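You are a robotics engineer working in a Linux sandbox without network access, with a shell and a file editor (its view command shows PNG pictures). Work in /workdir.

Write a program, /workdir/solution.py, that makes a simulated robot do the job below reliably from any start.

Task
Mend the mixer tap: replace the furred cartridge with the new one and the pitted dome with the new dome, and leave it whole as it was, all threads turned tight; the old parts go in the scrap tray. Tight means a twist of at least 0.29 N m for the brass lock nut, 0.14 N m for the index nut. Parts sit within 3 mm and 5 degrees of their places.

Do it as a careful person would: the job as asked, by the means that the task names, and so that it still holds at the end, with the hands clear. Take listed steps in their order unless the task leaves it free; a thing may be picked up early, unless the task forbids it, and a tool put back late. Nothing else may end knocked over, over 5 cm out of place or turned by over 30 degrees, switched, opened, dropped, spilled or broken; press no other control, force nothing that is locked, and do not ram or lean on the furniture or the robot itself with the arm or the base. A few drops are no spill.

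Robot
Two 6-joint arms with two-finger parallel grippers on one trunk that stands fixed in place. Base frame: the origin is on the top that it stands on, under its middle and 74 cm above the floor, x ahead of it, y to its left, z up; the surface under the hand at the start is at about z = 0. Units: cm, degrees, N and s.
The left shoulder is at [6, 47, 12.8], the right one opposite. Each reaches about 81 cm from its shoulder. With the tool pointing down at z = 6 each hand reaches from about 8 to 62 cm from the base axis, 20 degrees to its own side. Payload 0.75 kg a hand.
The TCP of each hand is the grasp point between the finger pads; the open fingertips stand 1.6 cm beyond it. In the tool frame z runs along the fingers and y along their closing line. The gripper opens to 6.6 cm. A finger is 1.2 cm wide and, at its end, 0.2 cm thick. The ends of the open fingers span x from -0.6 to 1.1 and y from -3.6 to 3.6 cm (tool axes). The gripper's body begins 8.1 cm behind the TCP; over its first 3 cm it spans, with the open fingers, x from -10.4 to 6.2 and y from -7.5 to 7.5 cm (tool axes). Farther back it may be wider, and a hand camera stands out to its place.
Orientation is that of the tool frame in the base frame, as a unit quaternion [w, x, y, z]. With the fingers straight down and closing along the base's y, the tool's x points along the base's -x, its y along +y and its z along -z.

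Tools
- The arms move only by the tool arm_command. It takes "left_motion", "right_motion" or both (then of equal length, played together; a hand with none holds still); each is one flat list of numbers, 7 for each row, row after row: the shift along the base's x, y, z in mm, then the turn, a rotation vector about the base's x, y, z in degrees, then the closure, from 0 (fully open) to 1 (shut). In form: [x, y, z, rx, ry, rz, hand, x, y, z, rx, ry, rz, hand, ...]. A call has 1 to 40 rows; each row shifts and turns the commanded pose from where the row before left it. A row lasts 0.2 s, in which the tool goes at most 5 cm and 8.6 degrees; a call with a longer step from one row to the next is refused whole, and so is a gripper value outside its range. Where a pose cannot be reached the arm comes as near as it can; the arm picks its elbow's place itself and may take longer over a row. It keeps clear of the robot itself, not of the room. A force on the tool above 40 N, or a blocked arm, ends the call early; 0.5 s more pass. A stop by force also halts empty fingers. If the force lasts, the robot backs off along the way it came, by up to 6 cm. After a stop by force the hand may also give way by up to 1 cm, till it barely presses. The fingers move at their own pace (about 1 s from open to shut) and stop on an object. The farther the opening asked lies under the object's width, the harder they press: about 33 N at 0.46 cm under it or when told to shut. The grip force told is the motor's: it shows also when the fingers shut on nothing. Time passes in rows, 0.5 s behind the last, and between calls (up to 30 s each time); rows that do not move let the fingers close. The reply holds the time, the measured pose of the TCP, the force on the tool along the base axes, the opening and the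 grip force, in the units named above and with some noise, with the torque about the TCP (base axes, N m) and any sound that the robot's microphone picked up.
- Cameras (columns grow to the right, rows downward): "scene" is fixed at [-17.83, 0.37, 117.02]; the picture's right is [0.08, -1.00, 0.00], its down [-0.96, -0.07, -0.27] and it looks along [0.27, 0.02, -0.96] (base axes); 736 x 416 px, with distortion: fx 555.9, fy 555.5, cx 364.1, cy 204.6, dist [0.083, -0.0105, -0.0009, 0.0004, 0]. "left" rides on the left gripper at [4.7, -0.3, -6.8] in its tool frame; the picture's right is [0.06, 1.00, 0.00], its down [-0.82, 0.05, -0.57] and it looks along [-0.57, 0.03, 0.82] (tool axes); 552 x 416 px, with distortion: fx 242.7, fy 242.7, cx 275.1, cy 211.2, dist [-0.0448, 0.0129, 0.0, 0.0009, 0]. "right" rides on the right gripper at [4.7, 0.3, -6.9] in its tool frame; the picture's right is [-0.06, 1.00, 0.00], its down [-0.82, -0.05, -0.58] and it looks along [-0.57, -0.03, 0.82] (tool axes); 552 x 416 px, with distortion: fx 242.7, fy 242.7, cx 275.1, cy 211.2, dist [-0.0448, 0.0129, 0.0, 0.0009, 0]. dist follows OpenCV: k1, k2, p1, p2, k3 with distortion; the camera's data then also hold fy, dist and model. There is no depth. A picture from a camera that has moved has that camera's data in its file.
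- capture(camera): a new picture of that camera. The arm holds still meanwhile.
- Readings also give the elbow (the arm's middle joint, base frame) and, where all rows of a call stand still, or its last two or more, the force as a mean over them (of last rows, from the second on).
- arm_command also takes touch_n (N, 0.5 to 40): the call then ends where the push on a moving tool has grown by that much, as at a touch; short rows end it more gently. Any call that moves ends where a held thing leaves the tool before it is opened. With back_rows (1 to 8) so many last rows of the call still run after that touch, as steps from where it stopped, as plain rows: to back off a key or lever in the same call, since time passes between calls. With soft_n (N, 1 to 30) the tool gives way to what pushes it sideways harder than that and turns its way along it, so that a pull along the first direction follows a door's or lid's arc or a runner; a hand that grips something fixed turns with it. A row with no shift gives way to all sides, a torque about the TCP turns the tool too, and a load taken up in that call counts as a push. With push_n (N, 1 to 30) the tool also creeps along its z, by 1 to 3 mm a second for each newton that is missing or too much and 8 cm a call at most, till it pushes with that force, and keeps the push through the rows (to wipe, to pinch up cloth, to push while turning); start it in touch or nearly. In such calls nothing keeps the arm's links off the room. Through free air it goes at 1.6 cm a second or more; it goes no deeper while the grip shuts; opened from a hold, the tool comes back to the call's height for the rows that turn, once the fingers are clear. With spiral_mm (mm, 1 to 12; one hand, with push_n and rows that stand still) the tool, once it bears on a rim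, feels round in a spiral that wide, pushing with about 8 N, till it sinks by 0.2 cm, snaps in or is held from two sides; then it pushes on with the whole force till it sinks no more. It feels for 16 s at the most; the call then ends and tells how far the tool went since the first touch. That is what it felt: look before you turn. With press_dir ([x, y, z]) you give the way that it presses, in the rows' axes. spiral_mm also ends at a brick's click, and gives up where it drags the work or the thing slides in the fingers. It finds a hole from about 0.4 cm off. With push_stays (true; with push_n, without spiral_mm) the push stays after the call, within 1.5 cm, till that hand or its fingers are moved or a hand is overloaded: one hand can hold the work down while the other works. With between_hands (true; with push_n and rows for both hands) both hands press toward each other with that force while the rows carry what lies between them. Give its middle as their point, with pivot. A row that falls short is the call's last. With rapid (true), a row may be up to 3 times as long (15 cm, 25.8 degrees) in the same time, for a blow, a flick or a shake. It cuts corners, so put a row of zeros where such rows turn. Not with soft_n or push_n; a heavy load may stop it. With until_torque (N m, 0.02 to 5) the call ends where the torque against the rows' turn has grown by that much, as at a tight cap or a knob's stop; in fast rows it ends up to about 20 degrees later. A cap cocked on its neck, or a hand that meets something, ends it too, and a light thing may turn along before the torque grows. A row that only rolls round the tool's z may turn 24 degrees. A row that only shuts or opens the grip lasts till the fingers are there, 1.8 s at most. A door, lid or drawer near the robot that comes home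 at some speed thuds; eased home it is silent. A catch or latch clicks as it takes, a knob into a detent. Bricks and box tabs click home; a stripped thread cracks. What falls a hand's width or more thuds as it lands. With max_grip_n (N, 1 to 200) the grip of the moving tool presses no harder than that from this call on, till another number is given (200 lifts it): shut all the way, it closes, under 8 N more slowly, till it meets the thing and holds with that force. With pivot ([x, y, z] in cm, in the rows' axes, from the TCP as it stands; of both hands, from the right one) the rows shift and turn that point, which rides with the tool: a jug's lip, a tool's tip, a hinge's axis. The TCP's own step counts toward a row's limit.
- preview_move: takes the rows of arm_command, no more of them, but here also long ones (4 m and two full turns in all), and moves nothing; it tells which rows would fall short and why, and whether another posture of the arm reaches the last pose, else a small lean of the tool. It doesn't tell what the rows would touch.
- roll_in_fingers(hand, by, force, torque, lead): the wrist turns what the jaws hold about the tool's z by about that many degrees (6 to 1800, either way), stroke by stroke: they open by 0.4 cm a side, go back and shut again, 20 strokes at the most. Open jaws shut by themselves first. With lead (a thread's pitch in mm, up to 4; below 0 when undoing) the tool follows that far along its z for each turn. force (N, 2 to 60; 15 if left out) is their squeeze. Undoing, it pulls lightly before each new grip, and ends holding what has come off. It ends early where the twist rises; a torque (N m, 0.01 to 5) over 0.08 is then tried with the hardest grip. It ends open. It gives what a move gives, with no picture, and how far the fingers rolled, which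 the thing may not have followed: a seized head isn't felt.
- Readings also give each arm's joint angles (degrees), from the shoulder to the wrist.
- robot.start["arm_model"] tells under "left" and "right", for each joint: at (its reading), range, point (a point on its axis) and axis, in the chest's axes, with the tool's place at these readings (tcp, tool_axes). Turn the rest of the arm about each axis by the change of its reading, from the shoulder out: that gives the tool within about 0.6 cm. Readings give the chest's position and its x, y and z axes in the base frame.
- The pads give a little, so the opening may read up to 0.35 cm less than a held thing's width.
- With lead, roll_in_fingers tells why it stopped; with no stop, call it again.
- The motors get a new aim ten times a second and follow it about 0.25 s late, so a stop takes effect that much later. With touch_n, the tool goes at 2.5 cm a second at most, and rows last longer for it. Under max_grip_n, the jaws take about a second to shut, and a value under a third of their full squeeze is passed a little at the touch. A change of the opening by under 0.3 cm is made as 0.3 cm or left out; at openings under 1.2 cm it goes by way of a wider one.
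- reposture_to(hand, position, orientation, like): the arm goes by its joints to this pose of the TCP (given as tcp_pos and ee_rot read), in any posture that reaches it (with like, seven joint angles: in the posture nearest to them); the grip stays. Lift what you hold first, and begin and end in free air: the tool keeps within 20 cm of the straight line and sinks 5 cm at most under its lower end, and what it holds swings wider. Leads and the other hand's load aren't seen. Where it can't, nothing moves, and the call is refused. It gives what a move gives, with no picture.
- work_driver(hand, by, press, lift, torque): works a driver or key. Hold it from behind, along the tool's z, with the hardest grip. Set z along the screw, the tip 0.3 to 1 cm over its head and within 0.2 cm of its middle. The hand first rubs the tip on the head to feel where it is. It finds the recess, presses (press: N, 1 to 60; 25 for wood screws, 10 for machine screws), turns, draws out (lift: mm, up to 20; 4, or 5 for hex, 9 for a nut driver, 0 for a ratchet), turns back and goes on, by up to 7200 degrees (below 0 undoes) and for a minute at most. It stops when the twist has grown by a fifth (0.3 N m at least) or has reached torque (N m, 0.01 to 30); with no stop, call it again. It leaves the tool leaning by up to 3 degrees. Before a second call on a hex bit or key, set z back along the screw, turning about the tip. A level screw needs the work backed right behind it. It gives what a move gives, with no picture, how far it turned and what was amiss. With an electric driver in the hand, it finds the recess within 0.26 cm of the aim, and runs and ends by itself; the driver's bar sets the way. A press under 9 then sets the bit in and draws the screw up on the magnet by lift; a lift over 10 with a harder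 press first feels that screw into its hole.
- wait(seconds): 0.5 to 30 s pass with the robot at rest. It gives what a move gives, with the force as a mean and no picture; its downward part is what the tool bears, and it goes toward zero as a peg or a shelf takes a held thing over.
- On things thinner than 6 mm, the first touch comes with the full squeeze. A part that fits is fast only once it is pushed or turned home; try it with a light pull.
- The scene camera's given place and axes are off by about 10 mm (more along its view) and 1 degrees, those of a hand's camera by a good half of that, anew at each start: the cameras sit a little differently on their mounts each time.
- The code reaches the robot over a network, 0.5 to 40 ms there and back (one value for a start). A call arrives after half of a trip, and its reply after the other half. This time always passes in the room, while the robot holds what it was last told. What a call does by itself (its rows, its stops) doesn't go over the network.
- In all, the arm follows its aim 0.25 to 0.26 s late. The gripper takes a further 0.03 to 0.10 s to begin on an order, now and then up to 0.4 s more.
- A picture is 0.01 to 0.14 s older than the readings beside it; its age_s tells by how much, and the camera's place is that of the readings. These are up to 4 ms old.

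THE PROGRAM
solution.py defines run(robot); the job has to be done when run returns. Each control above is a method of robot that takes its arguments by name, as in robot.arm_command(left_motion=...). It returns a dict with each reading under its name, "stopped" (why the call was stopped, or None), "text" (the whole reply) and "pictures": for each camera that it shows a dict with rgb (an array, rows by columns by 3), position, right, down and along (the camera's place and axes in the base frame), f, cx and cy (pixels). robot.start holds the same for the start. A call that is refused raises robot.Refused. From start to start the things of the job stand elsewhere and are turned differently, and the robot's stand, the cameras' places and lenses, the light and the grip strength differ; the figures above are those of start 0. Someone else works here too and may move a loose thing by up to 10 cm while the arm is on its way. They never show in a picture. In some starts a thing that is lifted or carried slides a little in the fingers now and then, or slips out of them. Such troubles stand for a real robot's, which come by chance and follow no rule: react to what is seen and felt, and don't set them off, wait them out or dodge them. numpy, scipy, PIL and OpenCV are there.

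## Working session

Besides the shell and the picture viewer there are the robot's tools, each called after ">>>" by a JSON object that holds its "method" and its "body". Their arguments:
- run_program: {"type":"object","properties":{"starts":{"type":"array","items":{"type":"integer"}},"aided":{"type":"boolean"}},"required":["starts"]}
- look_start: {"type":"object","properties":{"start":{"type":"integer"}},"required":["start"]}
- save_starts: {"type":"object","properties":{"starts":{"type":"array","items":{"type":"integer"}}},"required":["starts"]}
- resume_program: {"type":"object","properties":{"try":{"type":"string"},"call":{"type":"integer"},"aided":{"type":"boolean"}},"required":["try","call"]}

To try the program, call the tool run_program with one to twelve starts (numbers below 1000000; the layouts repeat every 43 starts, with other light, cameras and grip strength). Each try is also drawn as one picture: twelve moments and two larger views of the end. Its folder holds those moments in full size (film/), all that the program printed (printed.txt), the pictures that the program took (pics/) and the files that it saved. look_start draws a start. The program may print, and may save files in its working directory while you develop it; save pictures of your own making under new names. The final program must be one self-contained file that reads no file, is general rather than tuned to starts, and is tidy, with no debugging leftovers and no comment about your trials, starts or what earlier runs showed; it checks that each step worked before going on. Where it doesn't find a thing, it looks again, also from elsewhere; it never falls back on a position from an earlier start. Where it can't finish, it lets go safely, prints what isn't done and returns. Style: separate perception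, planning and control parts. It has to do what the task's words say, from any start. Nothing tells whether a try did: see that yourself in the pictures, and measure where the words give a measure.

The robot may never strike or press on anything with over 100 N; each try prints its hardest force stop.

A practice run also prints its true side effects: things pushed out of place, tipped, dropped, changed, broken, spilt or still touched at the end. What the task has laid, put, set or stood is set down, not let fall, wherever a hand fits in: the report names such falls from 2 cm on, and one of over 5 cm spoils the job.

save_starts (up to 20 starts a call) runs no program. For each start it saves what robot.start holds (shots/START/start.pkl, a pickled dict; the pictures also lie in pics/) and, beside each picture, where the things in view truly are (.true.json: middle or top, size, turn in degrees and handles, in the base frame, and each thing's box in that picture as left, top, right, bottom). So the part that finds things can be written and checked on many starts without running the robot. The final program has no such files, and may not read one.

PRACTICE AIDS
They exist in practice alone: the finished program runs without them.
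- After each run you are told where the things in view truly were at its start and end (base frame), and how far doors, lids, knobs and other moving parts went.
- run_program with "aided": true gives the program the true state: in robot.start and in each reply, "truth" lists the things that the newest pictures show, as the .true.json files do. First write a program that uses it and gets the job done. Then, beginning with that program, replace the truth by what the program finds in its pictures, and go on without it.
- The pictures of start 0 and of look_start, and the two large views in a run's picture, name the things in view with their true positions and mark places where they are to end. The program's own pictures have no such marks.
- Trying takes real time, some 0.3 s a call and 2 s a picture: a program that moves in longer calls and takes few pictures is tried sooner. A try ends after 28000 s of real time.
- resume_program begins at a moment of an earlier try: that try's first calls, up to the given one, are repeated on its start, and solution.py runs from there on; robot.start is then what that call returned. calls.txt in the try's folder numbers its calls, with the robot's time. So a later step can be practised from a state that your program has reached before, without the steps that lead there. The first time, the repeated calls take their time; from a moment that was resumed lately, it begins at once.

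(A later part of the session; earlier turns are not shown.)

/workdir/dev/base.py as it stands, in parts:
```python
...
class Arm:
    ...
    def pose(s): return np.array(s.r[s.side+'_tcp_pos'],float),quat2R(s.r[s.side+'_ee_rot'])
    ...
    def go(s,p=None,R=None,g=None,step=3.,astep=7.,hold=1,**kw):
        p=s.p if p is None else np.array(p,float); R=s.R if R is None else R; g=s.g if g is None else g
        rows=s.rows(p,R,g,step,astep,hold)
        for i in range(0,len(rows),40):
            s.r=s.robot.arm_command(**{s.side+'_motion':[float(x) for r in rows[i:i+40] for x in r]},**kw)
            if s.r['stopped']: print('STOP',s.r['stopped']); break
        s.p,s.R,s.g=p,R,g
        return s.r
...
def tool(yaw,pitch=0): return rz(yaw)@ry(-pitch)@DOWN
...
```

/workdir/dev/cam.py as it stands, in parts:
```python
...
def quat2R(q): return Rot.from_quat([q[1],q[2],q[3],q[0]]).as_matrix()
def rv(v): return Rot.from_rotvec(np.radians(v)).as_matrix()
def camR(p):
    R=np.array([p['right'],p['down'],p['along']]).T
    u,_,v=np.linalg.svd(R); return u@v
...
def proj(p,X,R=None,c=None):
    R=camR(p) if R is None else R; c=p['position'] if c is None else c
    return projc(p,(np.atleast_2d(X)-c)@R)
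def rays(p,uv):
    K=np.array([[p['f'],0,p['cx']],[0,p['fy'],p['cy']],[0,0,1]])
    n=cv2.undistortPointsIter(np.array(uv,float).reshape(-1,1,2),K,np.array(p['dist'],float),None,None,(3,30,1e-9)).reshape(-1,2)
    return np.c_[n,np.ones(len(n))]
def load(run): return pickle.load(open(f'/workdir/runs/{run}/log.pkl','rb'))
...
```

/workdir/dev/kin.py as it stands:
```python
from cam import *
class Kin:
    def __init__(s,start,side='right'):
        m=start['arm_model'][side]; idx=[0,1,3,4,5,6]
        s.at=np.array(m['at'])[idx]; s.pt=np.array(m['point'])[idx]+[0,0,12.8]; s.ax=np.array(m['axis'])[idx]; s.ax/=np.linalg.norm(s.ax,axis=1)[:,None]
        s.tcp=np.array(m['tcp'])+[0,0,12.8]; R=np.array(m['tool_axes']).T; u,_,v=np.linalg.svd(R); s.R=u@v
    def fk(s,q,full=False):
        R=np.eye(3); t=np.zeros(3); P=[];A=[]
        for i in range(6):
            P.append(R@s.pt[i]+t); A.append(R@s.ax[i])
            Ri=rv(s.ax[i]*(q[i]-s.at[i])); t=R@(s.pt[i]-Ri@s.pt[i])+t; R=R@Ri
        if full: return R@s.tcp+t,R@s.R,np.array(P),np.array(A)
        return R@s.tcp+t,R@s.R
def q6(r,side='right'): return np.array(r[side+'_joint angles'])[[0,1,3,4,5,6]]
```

View /workdir/view/a.png

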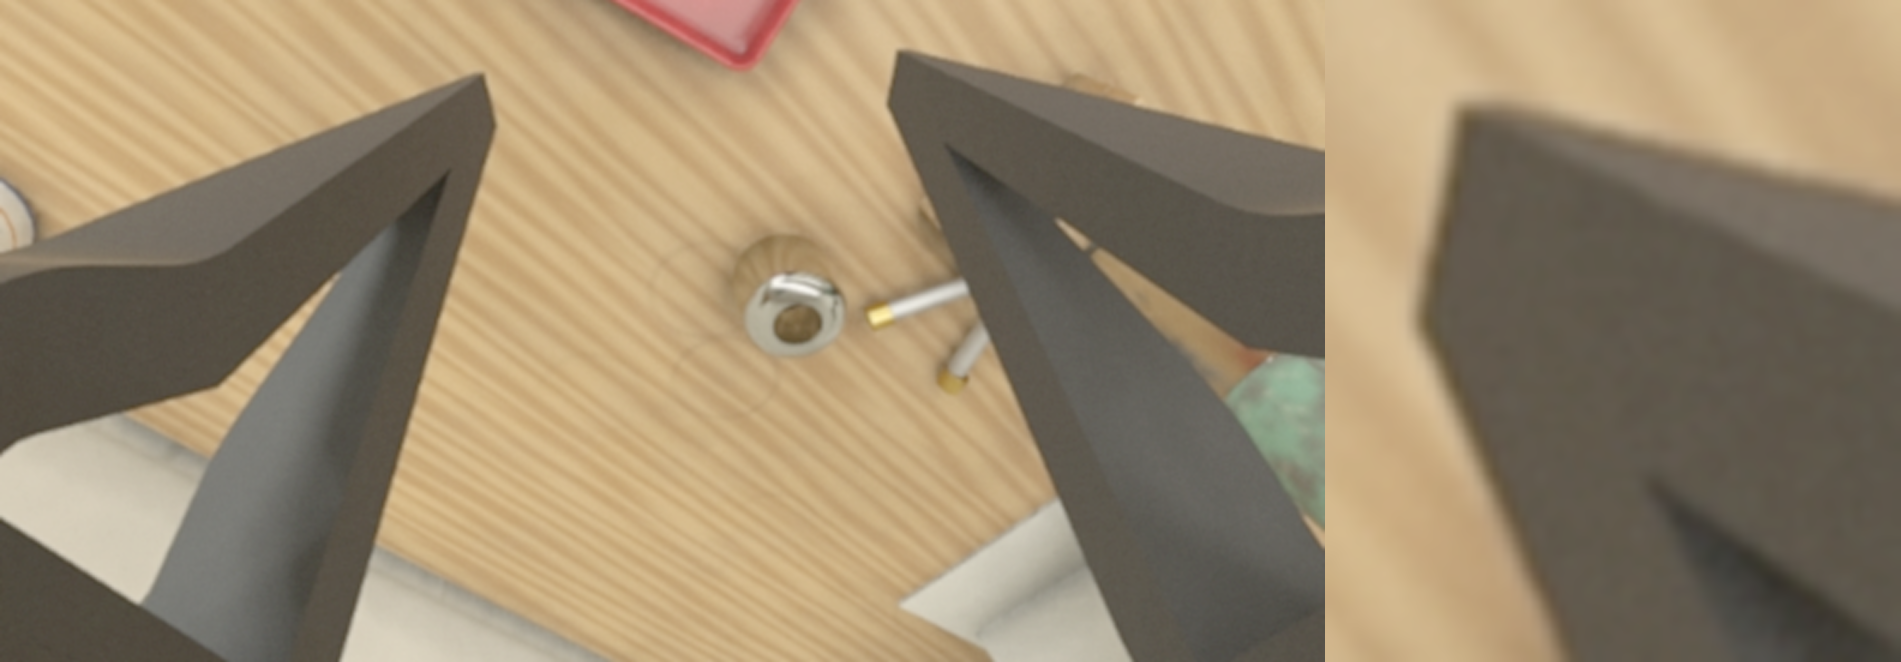

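```bash
cd /workdir/dev; cat > fing.py <<'E'
from kin import *
from scipy.optimize import least_squares
from scipy.ndimage import map_coordinates
from scipy.sparse import lil_matrix
import itertools
def mount(p,r,side):
    Rt=quat2R(r[side+'_ee_rot']); return Rt.T@camR(p),Rt.T@(p['position']-r[side+'_tcp_pos'])
views=[]
for k,run in enumerate(('006_start0','006_start1','006_start9')):
    D=load(run)
    for e in D['log'][:5]+D['log'][8:20:3]: views.append(dict(g=k,p=e['pic'],w=e['read']['right_grip_width'],side='right',r=e['read']))
g=3
for s in range(60):
    if s in (0,1,9): continue
    d=pickle.load(open(f'/workdir/shots/{s}/start.pkl','rb'))
    for side in ('right','left'):
        views.append(dict(g=g,p=d['pictures'][side],w=d[side+'_grip_width'],side=side,r=d)); g+=1
NG=g
M={}
for side in('right','left'):
    ms=[mount(v['p'],v['r'],side) for v in views if v['side']==side]
    M[side]=(Rot.from_matrix([m[0] for m in ms]).mean().as_matrix(),np.mean([m[1] for m in ms],0))
    print(side,M[side][1].round(3).tolist(),M[side][0].T.round(4).tolist(),np.std([m[1] for m in ms],0))
v=views[9]; Rc,tc=M['right']; tc=tc+[.11,-.49,-.02]
def back(uv,y):
    d=Rc@rays(v['p'],[uv])[0]; return tc+d*(y-tc[1])/d[1]
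tip=back((374.5,162),3.3); knee=back((370,183),3.3); base=back((468,410),3.3); a0=back((380,161),3.5); a1=back((540,199),4.6)
lines=np.array([[a0,a1],[tip,knee],[knee,base]])-[0,3.3,0]
print(lines)
TS=[np.linspace(.03,.75,14),np.linspace(.25,.75,5),np.linspace(.02,.9,16)]
def samples(lines,w):
    P=[];Q=[];S=[];I=[]
    for sg in(1,-1):
        for k,(a,b) in enumerate(lines):
            X=(a+(b-a)*TS[k][:,None]+[0,w/2,0])*[1,sg,1]; P.append(X); Q.append(X+(b-a)*[1,sg,1]*1e-3); S+= [sg*(1 if k==0 else -1)]*len(X); I+=[k]*len(X)
    return np.vstack(P),np.vstack(Q),np.array(S),np.array(I)
def pr(v,x,X):
    Rc,tc=M[v['side']]; return proj(v['p'],X,Rc@rv(x[3:]),tc+x[:3])
def geom(v,x,lines):
    P,Q,S,I=samples(lines,v['w']); a=pr(v,x,P); t=pr(v,x,Q)-a; t/=np.linalg.norm(t,axis=1)[:,None]
    return a,np.c_[t[:,1],-t[:,0]]*S[:,None]
def at(im,uv): return map_coordinates(im,[uv[...,1],uv[...,0]],order=1,mode='nearest')
for v in views: v['im']=cv2.GaussianBlur(v['p']['rgb'].astype(np.float32).mean(2),(0,0),.7); v['lg']=np.log(v['im']+15)
X=np.zeros((NG,6)); done=set()
for v in views:
    if v['g'] in done: continue
    done.add(v['g']); best=-9
    for t in itertools.product(np.arange(-1,1.01,.2),np.arange(-1,1.01,.2),np.arange(-1.2,1.21,.4)):
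        x=np.r_[t,0,0,0]; a,n=geom(v,x,lines); sc=np.clip(at(v['lg'],a+4*n)-at(v['lg'],a-4*n),-.2,.7).mean()
        if sc>best: best=sc; X[v['g']]=x
def find(v,rad):
    a,n=geom(v,X[v['g']],lines); s=np.arange(-rad,rad+.01,.25)
    pts=a[:,None]+n[:,None]*s[None,:,None]
    gr=at(v['im'],pts+n[:,None])-at(v['im'],pts-n[:,None]); j=gr.argmax(1); k=np.arange(len(a))
    ok=(j>0)&(j<len(s)-1)&(gr[k,j]>15)&(a[:,0]>5)&(a[:,0]<546)&(a[:,1]<410)
    j=np.clip(j,1,len(s)-2); l,c,r=gr[k,j-1],gr[k,j],gr[k,j+1]
    v['o']=pts[k,j]+n*(.25*(l-r)/(2*(l+r-2*c)-1e-9))[:,None]; v['ok']=ok; v['n']=n
L0=lines.copy()
BA={0:[.32,.49,-.75],1:[.11,-.49,-.02],2:[.16,.31,-.05]}
for rad in (9,5,3,2):
    for v in views: find(v,rad)
    def res(z):
        l=z[:18].reshape(3,2,3); x=z[18:].reshape(-1,6); out=[]
        for v in views:
            a,n=geom(v,x[v['g']],l); out.append((((a-v['o'])*n).sum(1)*v['ok'])*3)
        return np.r_[np.concatenate(out),(x/[.35,.35,.45,.35,.35,.35]).ravel(),(l-L0).ravel()*.5]
    z=np.r_[lines.ravel(),X.ravel()]; m=len(views[0]['ok']); Sp=lil_matrix((len(res(z)),len(z)))
    for i,v in enumerate(views): Sp[i*m:(i+1)*m,:18]=1; Sp[i*m:(i+1)*m,18+6*v['g']:24+6*v['g']]=1
    o=m*len(views)
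    for i in range(6*NG): Sp[o+i,18+i]=1
    for i in range(18): Sp[o+6*NG+i,i]=1
    from scipy.optimize._numdiff import approx_derivative,group_columns
    grp=group_columns(Sp)
    for it in range(5):
        r=res(z); J=approx_derivative(res,z,method='2-point',abs_step=1e-5,sparsity=(Sp,grp),f0=r); w=np.ones(len(r)); w[:o]=1/(1+(r[:o]/(rad*.6))**2)
        Jw=J.multiply(w[:,None]).tocsr(); z=z-np.linalg.solve((J.T@Jw).toarray(),Jw.T@r)
    lines=z[:18].reshape(3,2,3); X=z[18:].reshape(-1,6); r=res(z)[:o]/3
    print(rad,'med',np.median(abs(r[r!=0])),'rms',r[r!=0].std(),(r!=0).mean())
np.set_printoptions(precision=3)
print(lines); print(X[:3]); print(X.mean(0),X.std(0),abs(X).max(0)); print(X[3::2].mean(0),X[4::2].mean(0)); print(np.sort(abs(r.reshape(len(views),-1)).mean(1))[-8:]); print(r.reshape(len(views),-1).mean(0).round(1))
E
time python3 fing.py
```

```text
right [4.654, 0.282, -6.904] [[-0.06, 0.9982, -0.0001], [-0.8167, -0.0491, -0.575], [-0.574, -0.0344, 0.8181]] [0.06 0.02 0.04]
left [4.817, -0.199, -6.868] [[0.0599, 0.9982, 0.0002], [-0.8164, 0.0491, -0.5754], [-0.5744, 0.0343, 0.8179]] [0.05 0.02 0.04]
[[[ 0.89  0.2   1.54]
  [ 2.13  1.3  -3.2 ]]

 [[ 0.86  0.    1.54]
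  [-0.07  0.    1.61]]

 [[-0.07  0.    1.61]
  [-1.43  0.   -5.37]]]
9 med 0.14465833514067944 rms 0.8165515915335066 0.958966565349544
5 med 0.4522090656472546 rms 3.000472901773889 0.784903748733536
3 med 0.22024377213522683 rms 1.026538246216693 0.2685916919959473
2 med 0.43779183953648015 rms 34671268.745268725 0.28581560283687946
[[[ 2.637  1.828 -3.87 ]
  [ 4.476  2.639 -8.561]]

 [[ 0.564  0.076  1.862]
  [ 0.334  0.15   1.374]]

 [[-0.523  0.08   0.902]
  [-2.243  0.525 -4.107]]]
[[ 0.373  0.45  -0.191 -0.177  0.692  0.551]
 [ 0.084 -0.479  0.396 -0.122  0.056  0.011]
 [ 0.198  0.356  0.289 -0.101  0.019  0.494]]
[-0.001 -0.014  0.004 -0.002  0.032  0.039] [0.466 0.338 0.252 0.194 0.191 0.25 ] [1.59  1.068 0.907 0.824 0.72  0.782]
[ 0.167  0.036  0.002  0.076 -0.007 -0.008] [-0.18  -0.071 -0.002 -0.073  0.06   0.07 ]
[      99.975     1323.179     4065.298     4798.512     6274.939  1389200.953  6842216.004 25371840.242]
[      -0.2       -0.2       -0.2       -0.2       -0.4       -0.6       -0.5        0.2        0.4        0.5       39.9      406.8 16682613.8        0.8       -1.1       -1.1       -1.1       -1.1
       -1.1        0.         0.1        0.1        0.2       -0.1       -0.        -0.        -0.         0.         0.         0.        -0.        -0.        -0.         0.         0.        -0.3
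       -0.1       -0.2       -0.3       -0.2       -0.6       -0.7       -0.3       -0.4        1.        30.        11.5     7714.6        4.3       -0.9       -0.9       -0.9       -0.9       -0.9
       -0.         0.         0.1        0.2       -0.1       -0.        -0.         0.         0.        -0.1       -0.1       -0.        -0.        -0.1       -0.2        0. ]
real	0m31.368s
user	0m30.967s
sys	0m0.516s
```

```bash
cd /workdir/dev; python3 - <<'E'
s=open('fing.py').read()
s=s.replace("(l-L0).ravel()*.5]","((l-L0)*WG).ravel()]").replace("L0=lines.copy()","L0=lines.copy(); WG=np.ones((3,2,3))*.5; WG[0,:,2]=WG[2,:,2]=WG[1,:,0]=1e3")
s=s.replace("TS=[np.linspace(.03,.75,14)","TS=[np.linspace(.03,.7,14)")
open('fing.py','w').write(s)
E
time python3 fing.py
```

```text
right [4.654, 0.282, -6.904] [[-0.06, 0.9982, -0.0001], [-0.8167, -0.0491, -0.575], [-0.574, -0.0344, 0.8181]] [0.06 0.02 0.04]
left [4.817, -0.199, -6.868] [[0.0599, 0.9982, 0.0002], [-0.8164, 0.0491, -0.5754], [-0.5744, 0.0343, 0.8179]] [0.05 0.02 0.04]
[[[ 0.89  0.2   1.54]
  [ 2.13  1.3  -3.2 ]]

 [[ 0.86  0.    1.54]
  [-0.07  0.    1.61]]

 [[-0.07  0.    1.61]
  [-1.43  0.   -5.37]]]
9 med 0.1400719629191467 rms 0.8181516690314864 0.9592705167173252
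5 med 0.13896394703011214 rms 0.39322363178635794 0.9639311043566363
3 med 0.13676228418581887 rms 0.24810386357780098 0.9610942249240122
2 med 0.14002303714660616 rms 0.2527824714275557 0.9596757852077001
[[[ 0.886  0.198  1.54 ]
  [ 1.83   2.285 -3.2  ]]

 [[ 0.856  0.007  1.596]
  [-0.074 -0.007  1.565]]

 [[-0.097 -0.006  1.608]
  [-2.647  0.709 -5.373]]]
[[ 0.402  0.542 -0.718 -0.025  0.22   0.514]
 [ 0.144 -0.456 -0.106 -0.148 -0.092 -0.04 ]
 [ 0.274  0.4   -0.231 -0.237 -0.165  0.565]]
[ 0.    -0.001 -0.001 -0.012  0.053  0.042] [0.536 0.353 0.586 0.371 0.397 0.352] [1.381 0.968 1.671 1.125 0.964 0.941]
[ 0.143  0.094  0.011  0.043 -0.198 -0.011] [-0.156 -0.105  0.006 -0.06   0.307  0.08 ]
[0.197 0.209 0.212 0.213 0.219 0.227 0.23  0.375]
[ 0.  -0.  -0.  -0.  -0.  -0.  -0.  -0.  -0.   0.  -0.   0.   0.  -0.   0.   0.   0.  -0.  -0.  -0.1 -0.   0.   0.1 -0.  -0.  -0.   0.  -0.   0.   0.   0.   0.  -0.  -0.  -0.   0.   0.  -0.   0.
  0.   0.   0.   0.   0.   0.   0.  -0.  -0.  -0.  -0.  -0.  -0.  -0.  -0.   0.   0.   0.   0.   0.  -0.   0.   0.  -0.   0.  -0.  -0.   0.  -0.   0.  -0. ]
real	0m31.383s
user	0m31.159s
sys	0m0.416s
```

```bash
cd /workdir; cat > solution.py <<'E'
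exec(open('/workdir/dev/base.py').read())
import sys; sys.path.insert(0,'/workdir/dev')
from kin import Kin,q6
def ik(K,p,R,q):
    q=q.copy()
    for it in range(30):
        pp,RR,P,A=K.fk(q,True); e=np.r_[p-pp,Rot.from_matrix(R@RR.T).as_rotvec()*20]
        if np.linalg.norm(e)<1e-4: break
        J=np.r_[np.cross(A,pp-P).T,A.T*20]; q+=np.degrees(np.linalg.solve(J.T@J+1e-2*np.eye(6),J.T@e))
    return q
def run(robot):
    f=open('log.txt','w')
    R=Arm(robot,'right'); K=Kin(robot.start)
    R.go([40,-15,20],tool(45,0),hold=2)
    q0=ik(K,R.p,R.R,q6(R.r))
    def rep(tag,qc):
        p,Rm=R.pose(); qm=ik(K,p,Rm,q6(R.r))
        print(tag,R.r['t'],'cmd',qc-q0,'lag',qc-q6(R.r),'dp',R.p-p,R.r['right_wrist_force'],R.r['right_wrist_torque'],file=f)
    rep('0',q0)
    for i in range(3): R.r=robot.wait(seconds=3); rep('wait',q0)
    for s in list(range(1,7))+list(range(5,-7,-1))+list(range(-5,4)):
        qc=q0+s*.25; p,Rm=K.fk(qc); R.go(p,Rm,hold=0); rep('step',qc)
    for i in range(2): R.r=robot.wait(seconds=1); rep('wait',qc)
    for s in (10,-10):
        qc=q0+s; p,Rm=K.fk(qc); R.go(p,Rm,hold=0); rep('big',qc);  R.r=robot.wait(seconds=.5); rep('wait',qc)
        qc=q0; p,Rm=K.fk(qc); R.go(p,Rm,hold=0); rep('big',qc);  R.r=robot.wait(seconds=.5); rep('wait',qc)
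    r=robot.preview_move(right_motion=[100,100,100,0,0,0,0]); print(r,file=f)
    R.go([45,-10,36]); print(R.r['text'],file=f); print([k for k in R.r],file=f)
    R.go([42,-13,26]); R.rep()
E
```

```text
(no output)
```

>>> {"method": "run_program", "body": {"starts": [0,3]}}

```text
start 0: the program ran to its end; ended at 50 s after 44 calls; force stops 0; side effects: none; picture: runs/007_start0/film.png
truly, at the start (base frame, cm): new cartridge middle [7.4, -9.0, 5.0], turned -125.0 degrees; new dome middle [33.2, -14.1, 2.2], turned -94.0 degrees; tap lever middle [17.3, -2.0, 19.0], turned -150.0 degrees; index nut middle [19.0, -5.0, 20.5], turned -150.0 degrees; pitted dome middle [19.0, -5.0, 15.1], turned -150.0 degrees; mixer scrap top [26.5, -38.0, 0.4], turned -91.0 degrees; tap leaflet middle [41.9, 30.2, 13.3], turned -86.0 degrees; scrap tray middle [26.5, -38.0, 1.3], turned -91.0 degrees; large float middle [0.0, -29.0, 1.3], turned -79.0 degrees
truly, at the end (base frame, cm): new cartridge middle [7.4, -9.0, 5.0], turned -125.0 degrees; new dome middle [33.2, -14.1, 2.2], turned -94.0 degrees; tap lever middle [17.3, -2.0, 19.0], turned -150.0 degrees; index nut middle [19.0, -5.0, 20.5], turned -150.0 degrees; pitted dome middle [19.0, -5.0, 15.1], turned -150.0 degrees; mixer scrap top [26.5, -38.0, 0.4], turned -91.0 degrees; scrap tray middle [26.5, -38.0, 1.3], turned -91.0 degrees; tap leaflet middle [41.9, 30.2, 13.3], turned -86.0 degrees; tap grease lid middle [59.0, -50.0, 4.2], turned -86.0 degrees; tap grease tub middle [59.0, -50.0, 2.4], turned -86.0 degrees; large float middle [0.0, -29.0, 1.3], turned -79.0 degrees
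 t 50.0 p [ 39.29 -15.86  16.47] err [-2.71 -2.86 -9.53] rerr [-0.42  1.31 -0.33] F [8.2, 6.9, 2.4] T [-0.06, 0.04, 0.03] w 6.59 0.1 q [42.8, 20.5, 0.0, 74.0, 0.5, 86.7, -1.9] pics []

start 3: the program ran to its end; ended at 50 s after 44 calls; force stops 0; side effects: none; picture: runs/007_start3/film.png
truly, at the start (base frame, cm): new cartridge middle [9.5, -6.8, 5.0], turned 159.0 degrees; new dome middle [29.1, -22.3, 2.2], turned -59.0 degrees; tap lever middle [17.3, -2.0, 19.0], turned -150.0 degrees; index nut middle [19.0, -5.0, 20.5], turned -150.0 degrees; pitted dome middle [19.0, -5.0, 15.1], turned -150.0 degrees; mixer scrap top [26.9, -38.0, 0.4], turned -81.0 degrees; scrap tray middle [26.9, -38.0, 1.3], turned -81.0 degrees; tap leaflet middle [45.7, 16.8, 13.3], turned -91.0 degrees; large float middle [0.0, -29.0, 1.3], turned -79.0 degrees
truly, at the end (base frame, cm): new cartridge middle [9.5, -6.8, 5.0], turned 159.0 degrees; new dome middle [29.1, -22.3, 2.2], turned -59.0 degrees; tap lever middle [17.3, -2.0, 19.0], turned -150.0 degrees; index nut middle [19.0, -5.0, 20.5], turned -150.0 degrees; pitted dome middle [19.0, -5.0, 15.1], turned -150.0 degrees; mixer scrap top [26.9, -38.0, 0.4], turned -81.0 degrees; scrap tray middle [26.9, -38.0, 1.3], turned -81.0 degrees; tap leaflet middle [45.7, 16.8, 13.3], turned -91.0 degrees; tap grease lid middle [59.0, -50.0, 4.2], turned -86.0 degrees; tap grease tub middle [59.0, -50.0, 2.4], turned -86.0 degrees; large float middle [0.0, -29.0, 1.3], turned -79.0 degrees
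 t 49.9 p [ 39.23 -15.81  16.36] err [-2.77 -2.81 -9.64] rerr [-0.46  1.42 -0.18] F [7.8, 7.6, 1.6] T [0.0, 0.07, -0.07] w 6.6 0.0 q [42.9, 20.7, 0.0, 74.0, 0.7, 86.7, -2.0] pics []
```

```bash
cd /workdir; cat runs/007_start0/log.txt | grep -v ^left_; grep -A11 -m1 wait runs/007_start3/log.txt | cut -c1-120; grep big runs/007_start3/log.txt
```

```text
0 2.5 cmd [0. 0. 0. 0. 0. 0.] lag [ 0.36  0.16 -1.06 -0.5  -0.14 -0.48] dp [0.24 0.38 0.42] [-7.1, -7.0, -2.9] [-0.09, 0.05, -0.1]
wait 6.0 cmd [0. 0. 0. 0. 0. 0.] lag [ 0.36  0.16 -1.06 -0.5  -0.14 -0.48] dp [0.24 0.38 0.42] [-6.5, -6.2, -2.8] [-0.08, 0.02, -0.13]
wait 9.5 cmd [0. 0. 0. 0. 0. 0.] lag [ 0.36  0.16 -1.06 -0.5  -0.14 -0.48] dp [0.24 0.38 0.41] [-6.8, -6.8, -2.8] [-0.13, 0.07, -0.12]
wait 13.0 cmd [0. 0. 0. 0. 0. 0.] lag [ 0.36  0.16 -1.06 -0.5  -0.14 -0.48] dp [0.24 0.38 0.41] [-7.0, -7.1, -3.1] [-0.11, 0.02, -0.07]
step 13.8 cmd [0.25 0.25 0.25 0.25 0.25 0.25] lag [ 0.31  0.41 -0.81 -0.35  0.41 -0.13] dp [0.03 0.24 0.1 ] [-2.4, -3.3, -0.4] [-0.01, -0.05, -0.05]
step 14.6 cmd [0.5 0.5 0.5 0.5 0.5 0.5] lag [ 0.46  0.36 -0.56 -0.4   0.26  0.12] dp [-0.03  0.28  0.04] [-1.7, -2.2, 0.3] [0.04, -0.05, 0.01]
step 15.3 cmd [0.75 0.75 0.75 0.75 0.75 0.75] lag [ 0.51  0.61 -0.61 -0.45  0.51  0.37] dp [-0.1   0.24 -0.15] [1.1, 0.6, 3.0] [-0.09, -0.01, 0.03]
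step 16.0 cmd [1. 1. 1. 1. 1. 1.] lag [ 0.46  0.36 -0.36 -0.5   0.36  0.22] dp [-0.11  0.16 -0.06] [1.0, 0.5, 1.7] [0.01, -0.07, 0.08]
step 16.7 cmd [1.25 1.25 1.25 1.25 1.25 1.25] lag [ 0.51  0.31 -0.31 -0.45  0.21  0.27] dp [-0.14  0.2  -0.08] [1.0, 1.0, 2.7] [-0.03, -0.06, 0.11]
step 17.6 cmd [1.5 1.5 1.5 1.5 1.5 1.5] lag [ 0.36  0.36 -0.46 -0.3   0.46  0.12] dp [-0.08  0.12 -0.09] [0.4, 0.5, 2.0] [-0.04, -0.06, 0.1]
step 18.3 cmd [1.25 1.25 1.25 1.25 1.25 1.25] lag [ 0.11  0.01 -0.71 -0.65  0.11 -0.13] dp [0.27 0.03 0.3 ] [-3.0, -2.5, -1.0] [0.11, -0.05, -0.01]
step 19.0 cmd [1. 1. 1. 1. 1. 1.] lag [-0.14 -0.24 -0.96 -0.6   0.06 -0.38] dp [ 0.43 -0.07  0.64] [-2.0, -1.5, -1.2] [-0.04, 0.05, -0.05]
step 19.8 cmd [0.75 0.75 0.75 0.75 0.75 0.75] lag [-0.29 -0.49 -1.21 -0.75  0.31 -0.43] dp [ 0.5  -0.16  0.96] [-2.1, -1.3, -3.0] [-0.05, 0.06, -0.1]
step 20.5 cmd [0.5 0.5 0.5 0.5 0.5 0.5] lag [-0.24 -0.74 -1.26 -0.6   0.16 -0.38] dp [ 0.49 -0.09  1.23] [-3.1, -1.9, -3.9] [0.02, 0.11, -0.06]
step 21.2 cmd [0.25 0.25 0.25 0.25 0.25 0.25] lag [-0.19 -0.99 -1.01 -0.65 -0.09 -0.33] dp [ 0.46 -0.07  1.35] [-2.2, -0.7, -2.9] [-0.06, 0.13, -0.08]
step 21.9 cmd [0. 0. 0. 0. 0. 0.] lag [-0.24 -0.94 -1.16 -0.6   0.16 -0.38] dp [ 0.44 -0.13  1.41] [1.9, 2.3, -1.8] [0.0, 0.1, -0.08]
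step 22.6 cmd [-0.25 -0.25 -0.25 -0.25 -0.25 -0.25] lag [-0.29 -1.09 -1.21 -0.65  0.21 -0.43] dp [ 0.46 -0.18  1.57] [0.2, 2.2, -3.1] [-0.03, 0.09, -0.08]
step 23.3 cmd [-0.5 -0.5 -0.5 -0.5 -0.5 -0.5] lag [-0.24 -1.24 -1.16 -0.7   0.06 -0.28] dp [ 0.42 -0.17  1.58] [-0.7, 0.0, -3.2] [0.04, 0.04, -0.12]
step 24.0 cmd [-0.75 -0.75 -0.75 -0.75 -0.75 -0.75] lag [-0.19 -1.39 -1.01 -0.85  0.01 -0.23] dp [ 0.41 -0.24  1.62] [-1.4, 0.4, -3.4] [0.0, 0.08, -0.1]
step 24.7 cmd [-1. -1. -1. -1. -1. -1.] lag [-0.04 -1.44 -0.76 -1.   -0.14 -0.08] dp [ 0.29 -0.22  1.57] [-0.4, 0.9, -2.9] [0.04, 0.05, -0.06]
step 25.5 cmd [-1.25 -1.25 -1.25 -1.25 -1.25 -1.25] lag [-0.19 -1.09 -0.91 -0.75  0.51 -0.13] dp [ 0.22 -0.31  1.41] [4.4, 4.9, 1.4] [0.0, 0.1, -0.1]
step 26.2 cmd [-1.5 -1.5 -1.5 -1.5 -1.5 -1.5] lag [-0.14 -1.14 -1.16 -0.8   0.26 -0.08] dp [ 0.36 -0.22  1.62] [1.8, 2.4, -1.8] [-0.01, 0.13, -0.09]
step 26.9 cmd [-1.25 -1.25 -1.25 -1.25 -1.25 -1.25] lag [ 0.11 -0.79 -0.91 -0.55  0.61  0.17] dp [ 0.03 -0.06  1.14] [3.8, 3.6, 0.6] [0.07, 0.03, 0.0]
step 27.6 cmd [-1. -1. -1. -1. -1. -1.] lag [ 0.36 -0.54 -0.66 -0.3   0.46  0.42] dp [-0.15  0.16  0.79] [4.9, 4.3, 2.1] [-0.08, 0.01, 0.05]
step 28.3 cmd [-0.75 -0.75 -0.75 -0.75 -0.75 -0.75] lag [ 0.61 -0.19 -0.51 -0.55  0.51  0.57] dp [-0.26  0.18  0.45] [5.3, 3.4, 2.8] [0.01, -0.14, 0.11]
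step 29.0 cmd [-0.5 -0.5 -0.5 -0.5 -0.5 -0.5] lag [ 0.66  0.06 -0.36 -0.6   0.36  0.52] dp [-0.21  0.22  0.17] [3.5, 2.4, 3.1] [0.0, -0.08, 0.1]
step 29.9 cmd [-0.25 -0.25 -0.25 -0.25 -0.25 -0.25] lag [ 0.71  0.31 -0.71 -0.65  0.51  0.47] dp [-0.14  0.28  0.2 ] [1.5, 0.7, 1.6] [-0.02, -0.08, 0.07]
step 30.6 cmd [0. 0. 0. 0. 0. 0.] lag [ 0.76  0.46 -0.56 -0.7   0.46  0.62] dp [-0.23  0.32 -0.1 ] [0.2, -0.9, 1.7] [0.06, -0.1, 0.06]
step 31.4 cmd [0.25 0.25 0.25 0.25 0.25 0.25] lag [ 0.51  0.51 -0.61 -0.45  0.61  0.37] dp [-0.14  0.26 -0.13] [1.3, -0.4, 1.6] [0.05, -0.07, 0.02]
step 32.1 cmd [0.5 0.5 0.5 0.5 0.5 0.5] lag [ 0.46  0.26 -0.36 -0.4   0.26  0.32] dp [-0.12  0.21 -0.03] [0.0, -0.9, 1.6] [0.0, -0.06, 0.12]
step 32.8 cmd [0.75 0.75 0.75 0.75 0.75 0.75] lag [ 0.31  0.41 -0.41 -0.15  0.41  0.17] dp [-0.1   0.15 -0.1 ] [2.1, -0.2, 2.4] [-0.03, 0.0, 0.13]
wait 34.3 cmd [0.75 0.75 0.75 0.75 0.75 0.75] lag [ 0.31  0.31 -0.41 -0.45  0.41  0.17] dp [-0.03  0.07 -0.04] [1.2, -0.2, 1.7] [-0.03, -0.05, 0.08]
wait 35.8 cmd [0.75 0.75 0.75 0.75 0.75 0.75] lag [ 0.31  0.31 -0.41 -0.45  0.41  0.17] dp [-0.03  0.07 -0.04] [-0.2, -0.4, 1.8] [0.01, -0.06, 0.07]
big 37.5 cmd [10. 10. 10. 10. 10. 10.] lag [ 0.36  0.86 -0.76 -0.    0.86  0.12] dp [-0.15  0.11 -0.21] [1.0, 0.7, 2.2] [0.04, -0.06, 0.07]
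wait 38.5 cmd [10. 10. 10. 10. 10. 10.] lag [ 0.36  0.86 -0.96 -0.2   0.76  0.12] dp [-0.02  0.18 -0.15] [-1.1, -1.3, 1.5] [0.06, -0.08, 0.04]
big 40.2 cmd [0. 0. 0. 0. 0. 0.] lag [ 0.16 -1.24 -1.16 -0.7  -0.04 -0.08] dp [0.31 0.08 1.59] [-0.3, 0.2, -3.2] [-0.05, 0.09, -0.09]
wait 41.2 cmd [0. 0. 0. 0. 0. 0.] lag [ 0.16 -1.24 -1.06 -0.7  -0.04  0.02] dp [0.28 0.05 1.54] [-0.5, 0.5, -3.7] [-0.03, 0.05, -0.08]
big 43.1 cmd [-10. -10. -10. -10. -10. -10.] lag [-0.04 -1.14 -1.06 -1.   -0.24 -0.08] dp [-0.03 -0.44  1.79] [-0.1, 0.3, -3.1] [0.03, 0.14, -0.06]
wait 44.1 cmd [-10. -10. -10. -10. -10. -10.] lag [-0.04 -1.14 -0.96 -1.   -0.24 -0.08] dp [-0.04 -0.42  1.74] [-1.0, 0.8, -3.4] [0.02, 0.11, -0.09]
big 46.0 cmd [0. 0. 0. 0. 0. 0.] lag [ 0.56  0.16 -0.06 -0.4   0.16  0.52] dp [-0.27  0.25 -0.16] [1.5, 0.0, 2.0] [-0.01, -0.12, 0.05]
wait 47.1 cmd [0. 0. 0. 0. 0. 0.] lag [ 0.56  0.16 -0.06 -0.5   0.16  0.52] dp [-0.23  0.24 -0.14] [1.3, 0.8, 2.0] [0.06, -0.11, 0.07]
{'stopped': None, 'text': 'right hand would fall short: row 1 (row 1: the arm is stretched; short by 10.8 cm and 0.0 degrees; no clear posture reaches the last pose from here)', 'right hand would fall short': 'row 1 (row 1: the arm is stretched; short by 10.8 cm and 0.0 degrees; no clear posture reaches the last pose from here)', 'pictures': {}}
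t: 48.2
right_tcp_pos: [42.46, -13.07, 26.91]
right_ee_rot: [-0.007, -0.381, 0.925, 0.002]
right_wrist_force: [-4.3, -4.4, -2.1]
right_wrist_torque: [0.02, -0.08, 0.08]
right_grip_width: 6.59
right_gripper_force: 0.1
right_joint angles: [42.8, 42.4, 0.0, 15.4, 0.6, 122.8, -1.8]
right_elbow: [24.09, -30.31, 30.91]
right hand out of reach, approached as far as the arm can: row 3 (row 3: joint 5 at its end (1 is at the shoulder); short by 0.8 cm and 0.0 degrees)
right joints allow a turn about the tool's z of: [170.0, -170.0]
chest position: [0.02, -0.01, 12.79]
chest axes: [[1.0, 0.0, 0.0], [0.0, 1.0, 0.0], [0.0, 0.0, 1.0]]
['stopped', 'text', 't', 'left_tcp_pos', 'left_ee_rot', 'left_wrist_force', 'left_wrist_torque', 'left_grip_width', 'left_gripper_force', 'left_joint angles', 'left_elbow', 'right_tcp_pos', 'right_ee_rot', 'right_wrist_force', 'right_wrist_torque', 'right_grip_width', 'right_gripper_force', 'right_joint angles', 'right_elbow', 'right hand out of reach, approached as far as the arm can', "right joints allow a turn about the tool's z of", 'chest position', 'chest axes', 'pictures']
wait 6.4 cmd [0. 0. 0. 0. 0. 0.] lag [ 0.57  0.46 -1.77 -0.4   0.55 -0.08] dp [0.13 0.51 0.56] [-6.3, -6.8, -3.0] [0.04,
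wait 9.9 cmd [0. 0. 0. 0. 0. 0.] lag [ 0.57  0.46 -1.77 -0.4   0.55 -0.08] dp [0.13 0.5  0.56] [-6.6, -6.2, -2.8] [0.07,
wait 13.4 cmd [0. 0. 0. 0. 0. 0.] lag [ 0.57  0.46 -1.77 -0.4   0.55 -0.08] dp [0.13 0.5  0.56] [-6.1, -6.2, -3.5] [0.01
step 14.1 cmd [0.25 0.25 0.25 0.25 0.25 0.25] lag [ 0.62  0.61 -1.52 -0.45  0.8   0.17] dp [-0.04  0.43  0.31] [-1.8, -1
step 14.9 cmd [0.5 0.5 0.5 0.5 0.5 0.5] lag [ 0.67  0.26 -1.17 -0.6   0.35  0.42] dp [-0.    0.45  0.41] [-6.0, -6.0, -2
step 15.6 cmd [0.75 0.75 0.75 0.75 0.75 0.75] lag [ 0.52  0.31 -1.02 -0.35  0.5   0.27] dp [-0.03  0.32  0.27] [-2.9, -3
step 16.3 cmd [1. 1. 1. 1. 1. 1.] lag [ 0.67  0.26 -0.77 -0.4   0.45  0.42] dp [-0.15  0.36  0.13] [-1.2, -1.6, 0.6] [-0
step 17.0 cmd [1.25 1.25 1.25 1.25 1.25 1.25] lag [ 0.72  0.21 -0.52 -0.55  0.3   0.47] dp [-0.22  0.31  0.06] [-1.3, -1
step 17.7 cmd [1.5 1.5 1.5 1.5 1.5 1.5] lag [ 0.57  0.36 -0.47 -0.3   0.45  0.72] dp [-0.17  0.24 -0.07] [0.6, -0.5, 2.4
step 18.4 cmd [1.25 1.25 1.25 1.25 1.25 1.25] lag [ 0.32  0.11 -0.72 -0.55  0.1   0.47] dp [0.14 0.18 0.28] [-4.8, -4.8,
step 19.1 cmd [1. 1. 1. 1. 1. 1.] lag [ 0.07 -0.14 -0.97 -0.6   0.25  0.22] dp [0.32 0.06 0.64] [-2.5, -2.2, -1.5] [0.07
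step 19.8 cmd [0.75 0.75 0.75 0.75 0.75 0.75] lag [-0.08 -0.39 -1.22 -0.55  0.3   0.07] dp [0.35 0.01 0.94] [0.4, 0.5, -
big 37.4 cmd [10. 10. 10. 10. 10. 10.] lag [ 0.27  0.56 -0.57  0.    0.65  0.32] dp [-0.12  0.13 -0.1 ] [0.6, 0.5, 1.8] [0.04, -0.1, 0.09]
big 40.1 cmd [0. 0. 0. 0. 0. 0.] lag [-0.03 -1.14 -1.47 -0.4   0.35 -0.08] dp [0.3  0.04 1.71] [0.6, 1.2, -4.1] [-0.02, 0.05, -0.07]
big 43.0 cmd [-10. -10. -10. -10. -10. -10.] lag [ 0.27 -0.64 -1.77 -1.    0.15  0.22] dp [-0.01 -0.18  1.79] [0.8, 1.1, -3.6] [0.07, 0.14, -0.07]
big 46.0 cmd [0. 0. 0. 0. 0. 0.] lag [ 0.47  0.46 -0.57 -0.5   0.25  0.42] dp [-0.03  0.29 -0.11] [0.3, -0.1, 1.6] [0.05, -0.06, 0.08]
```

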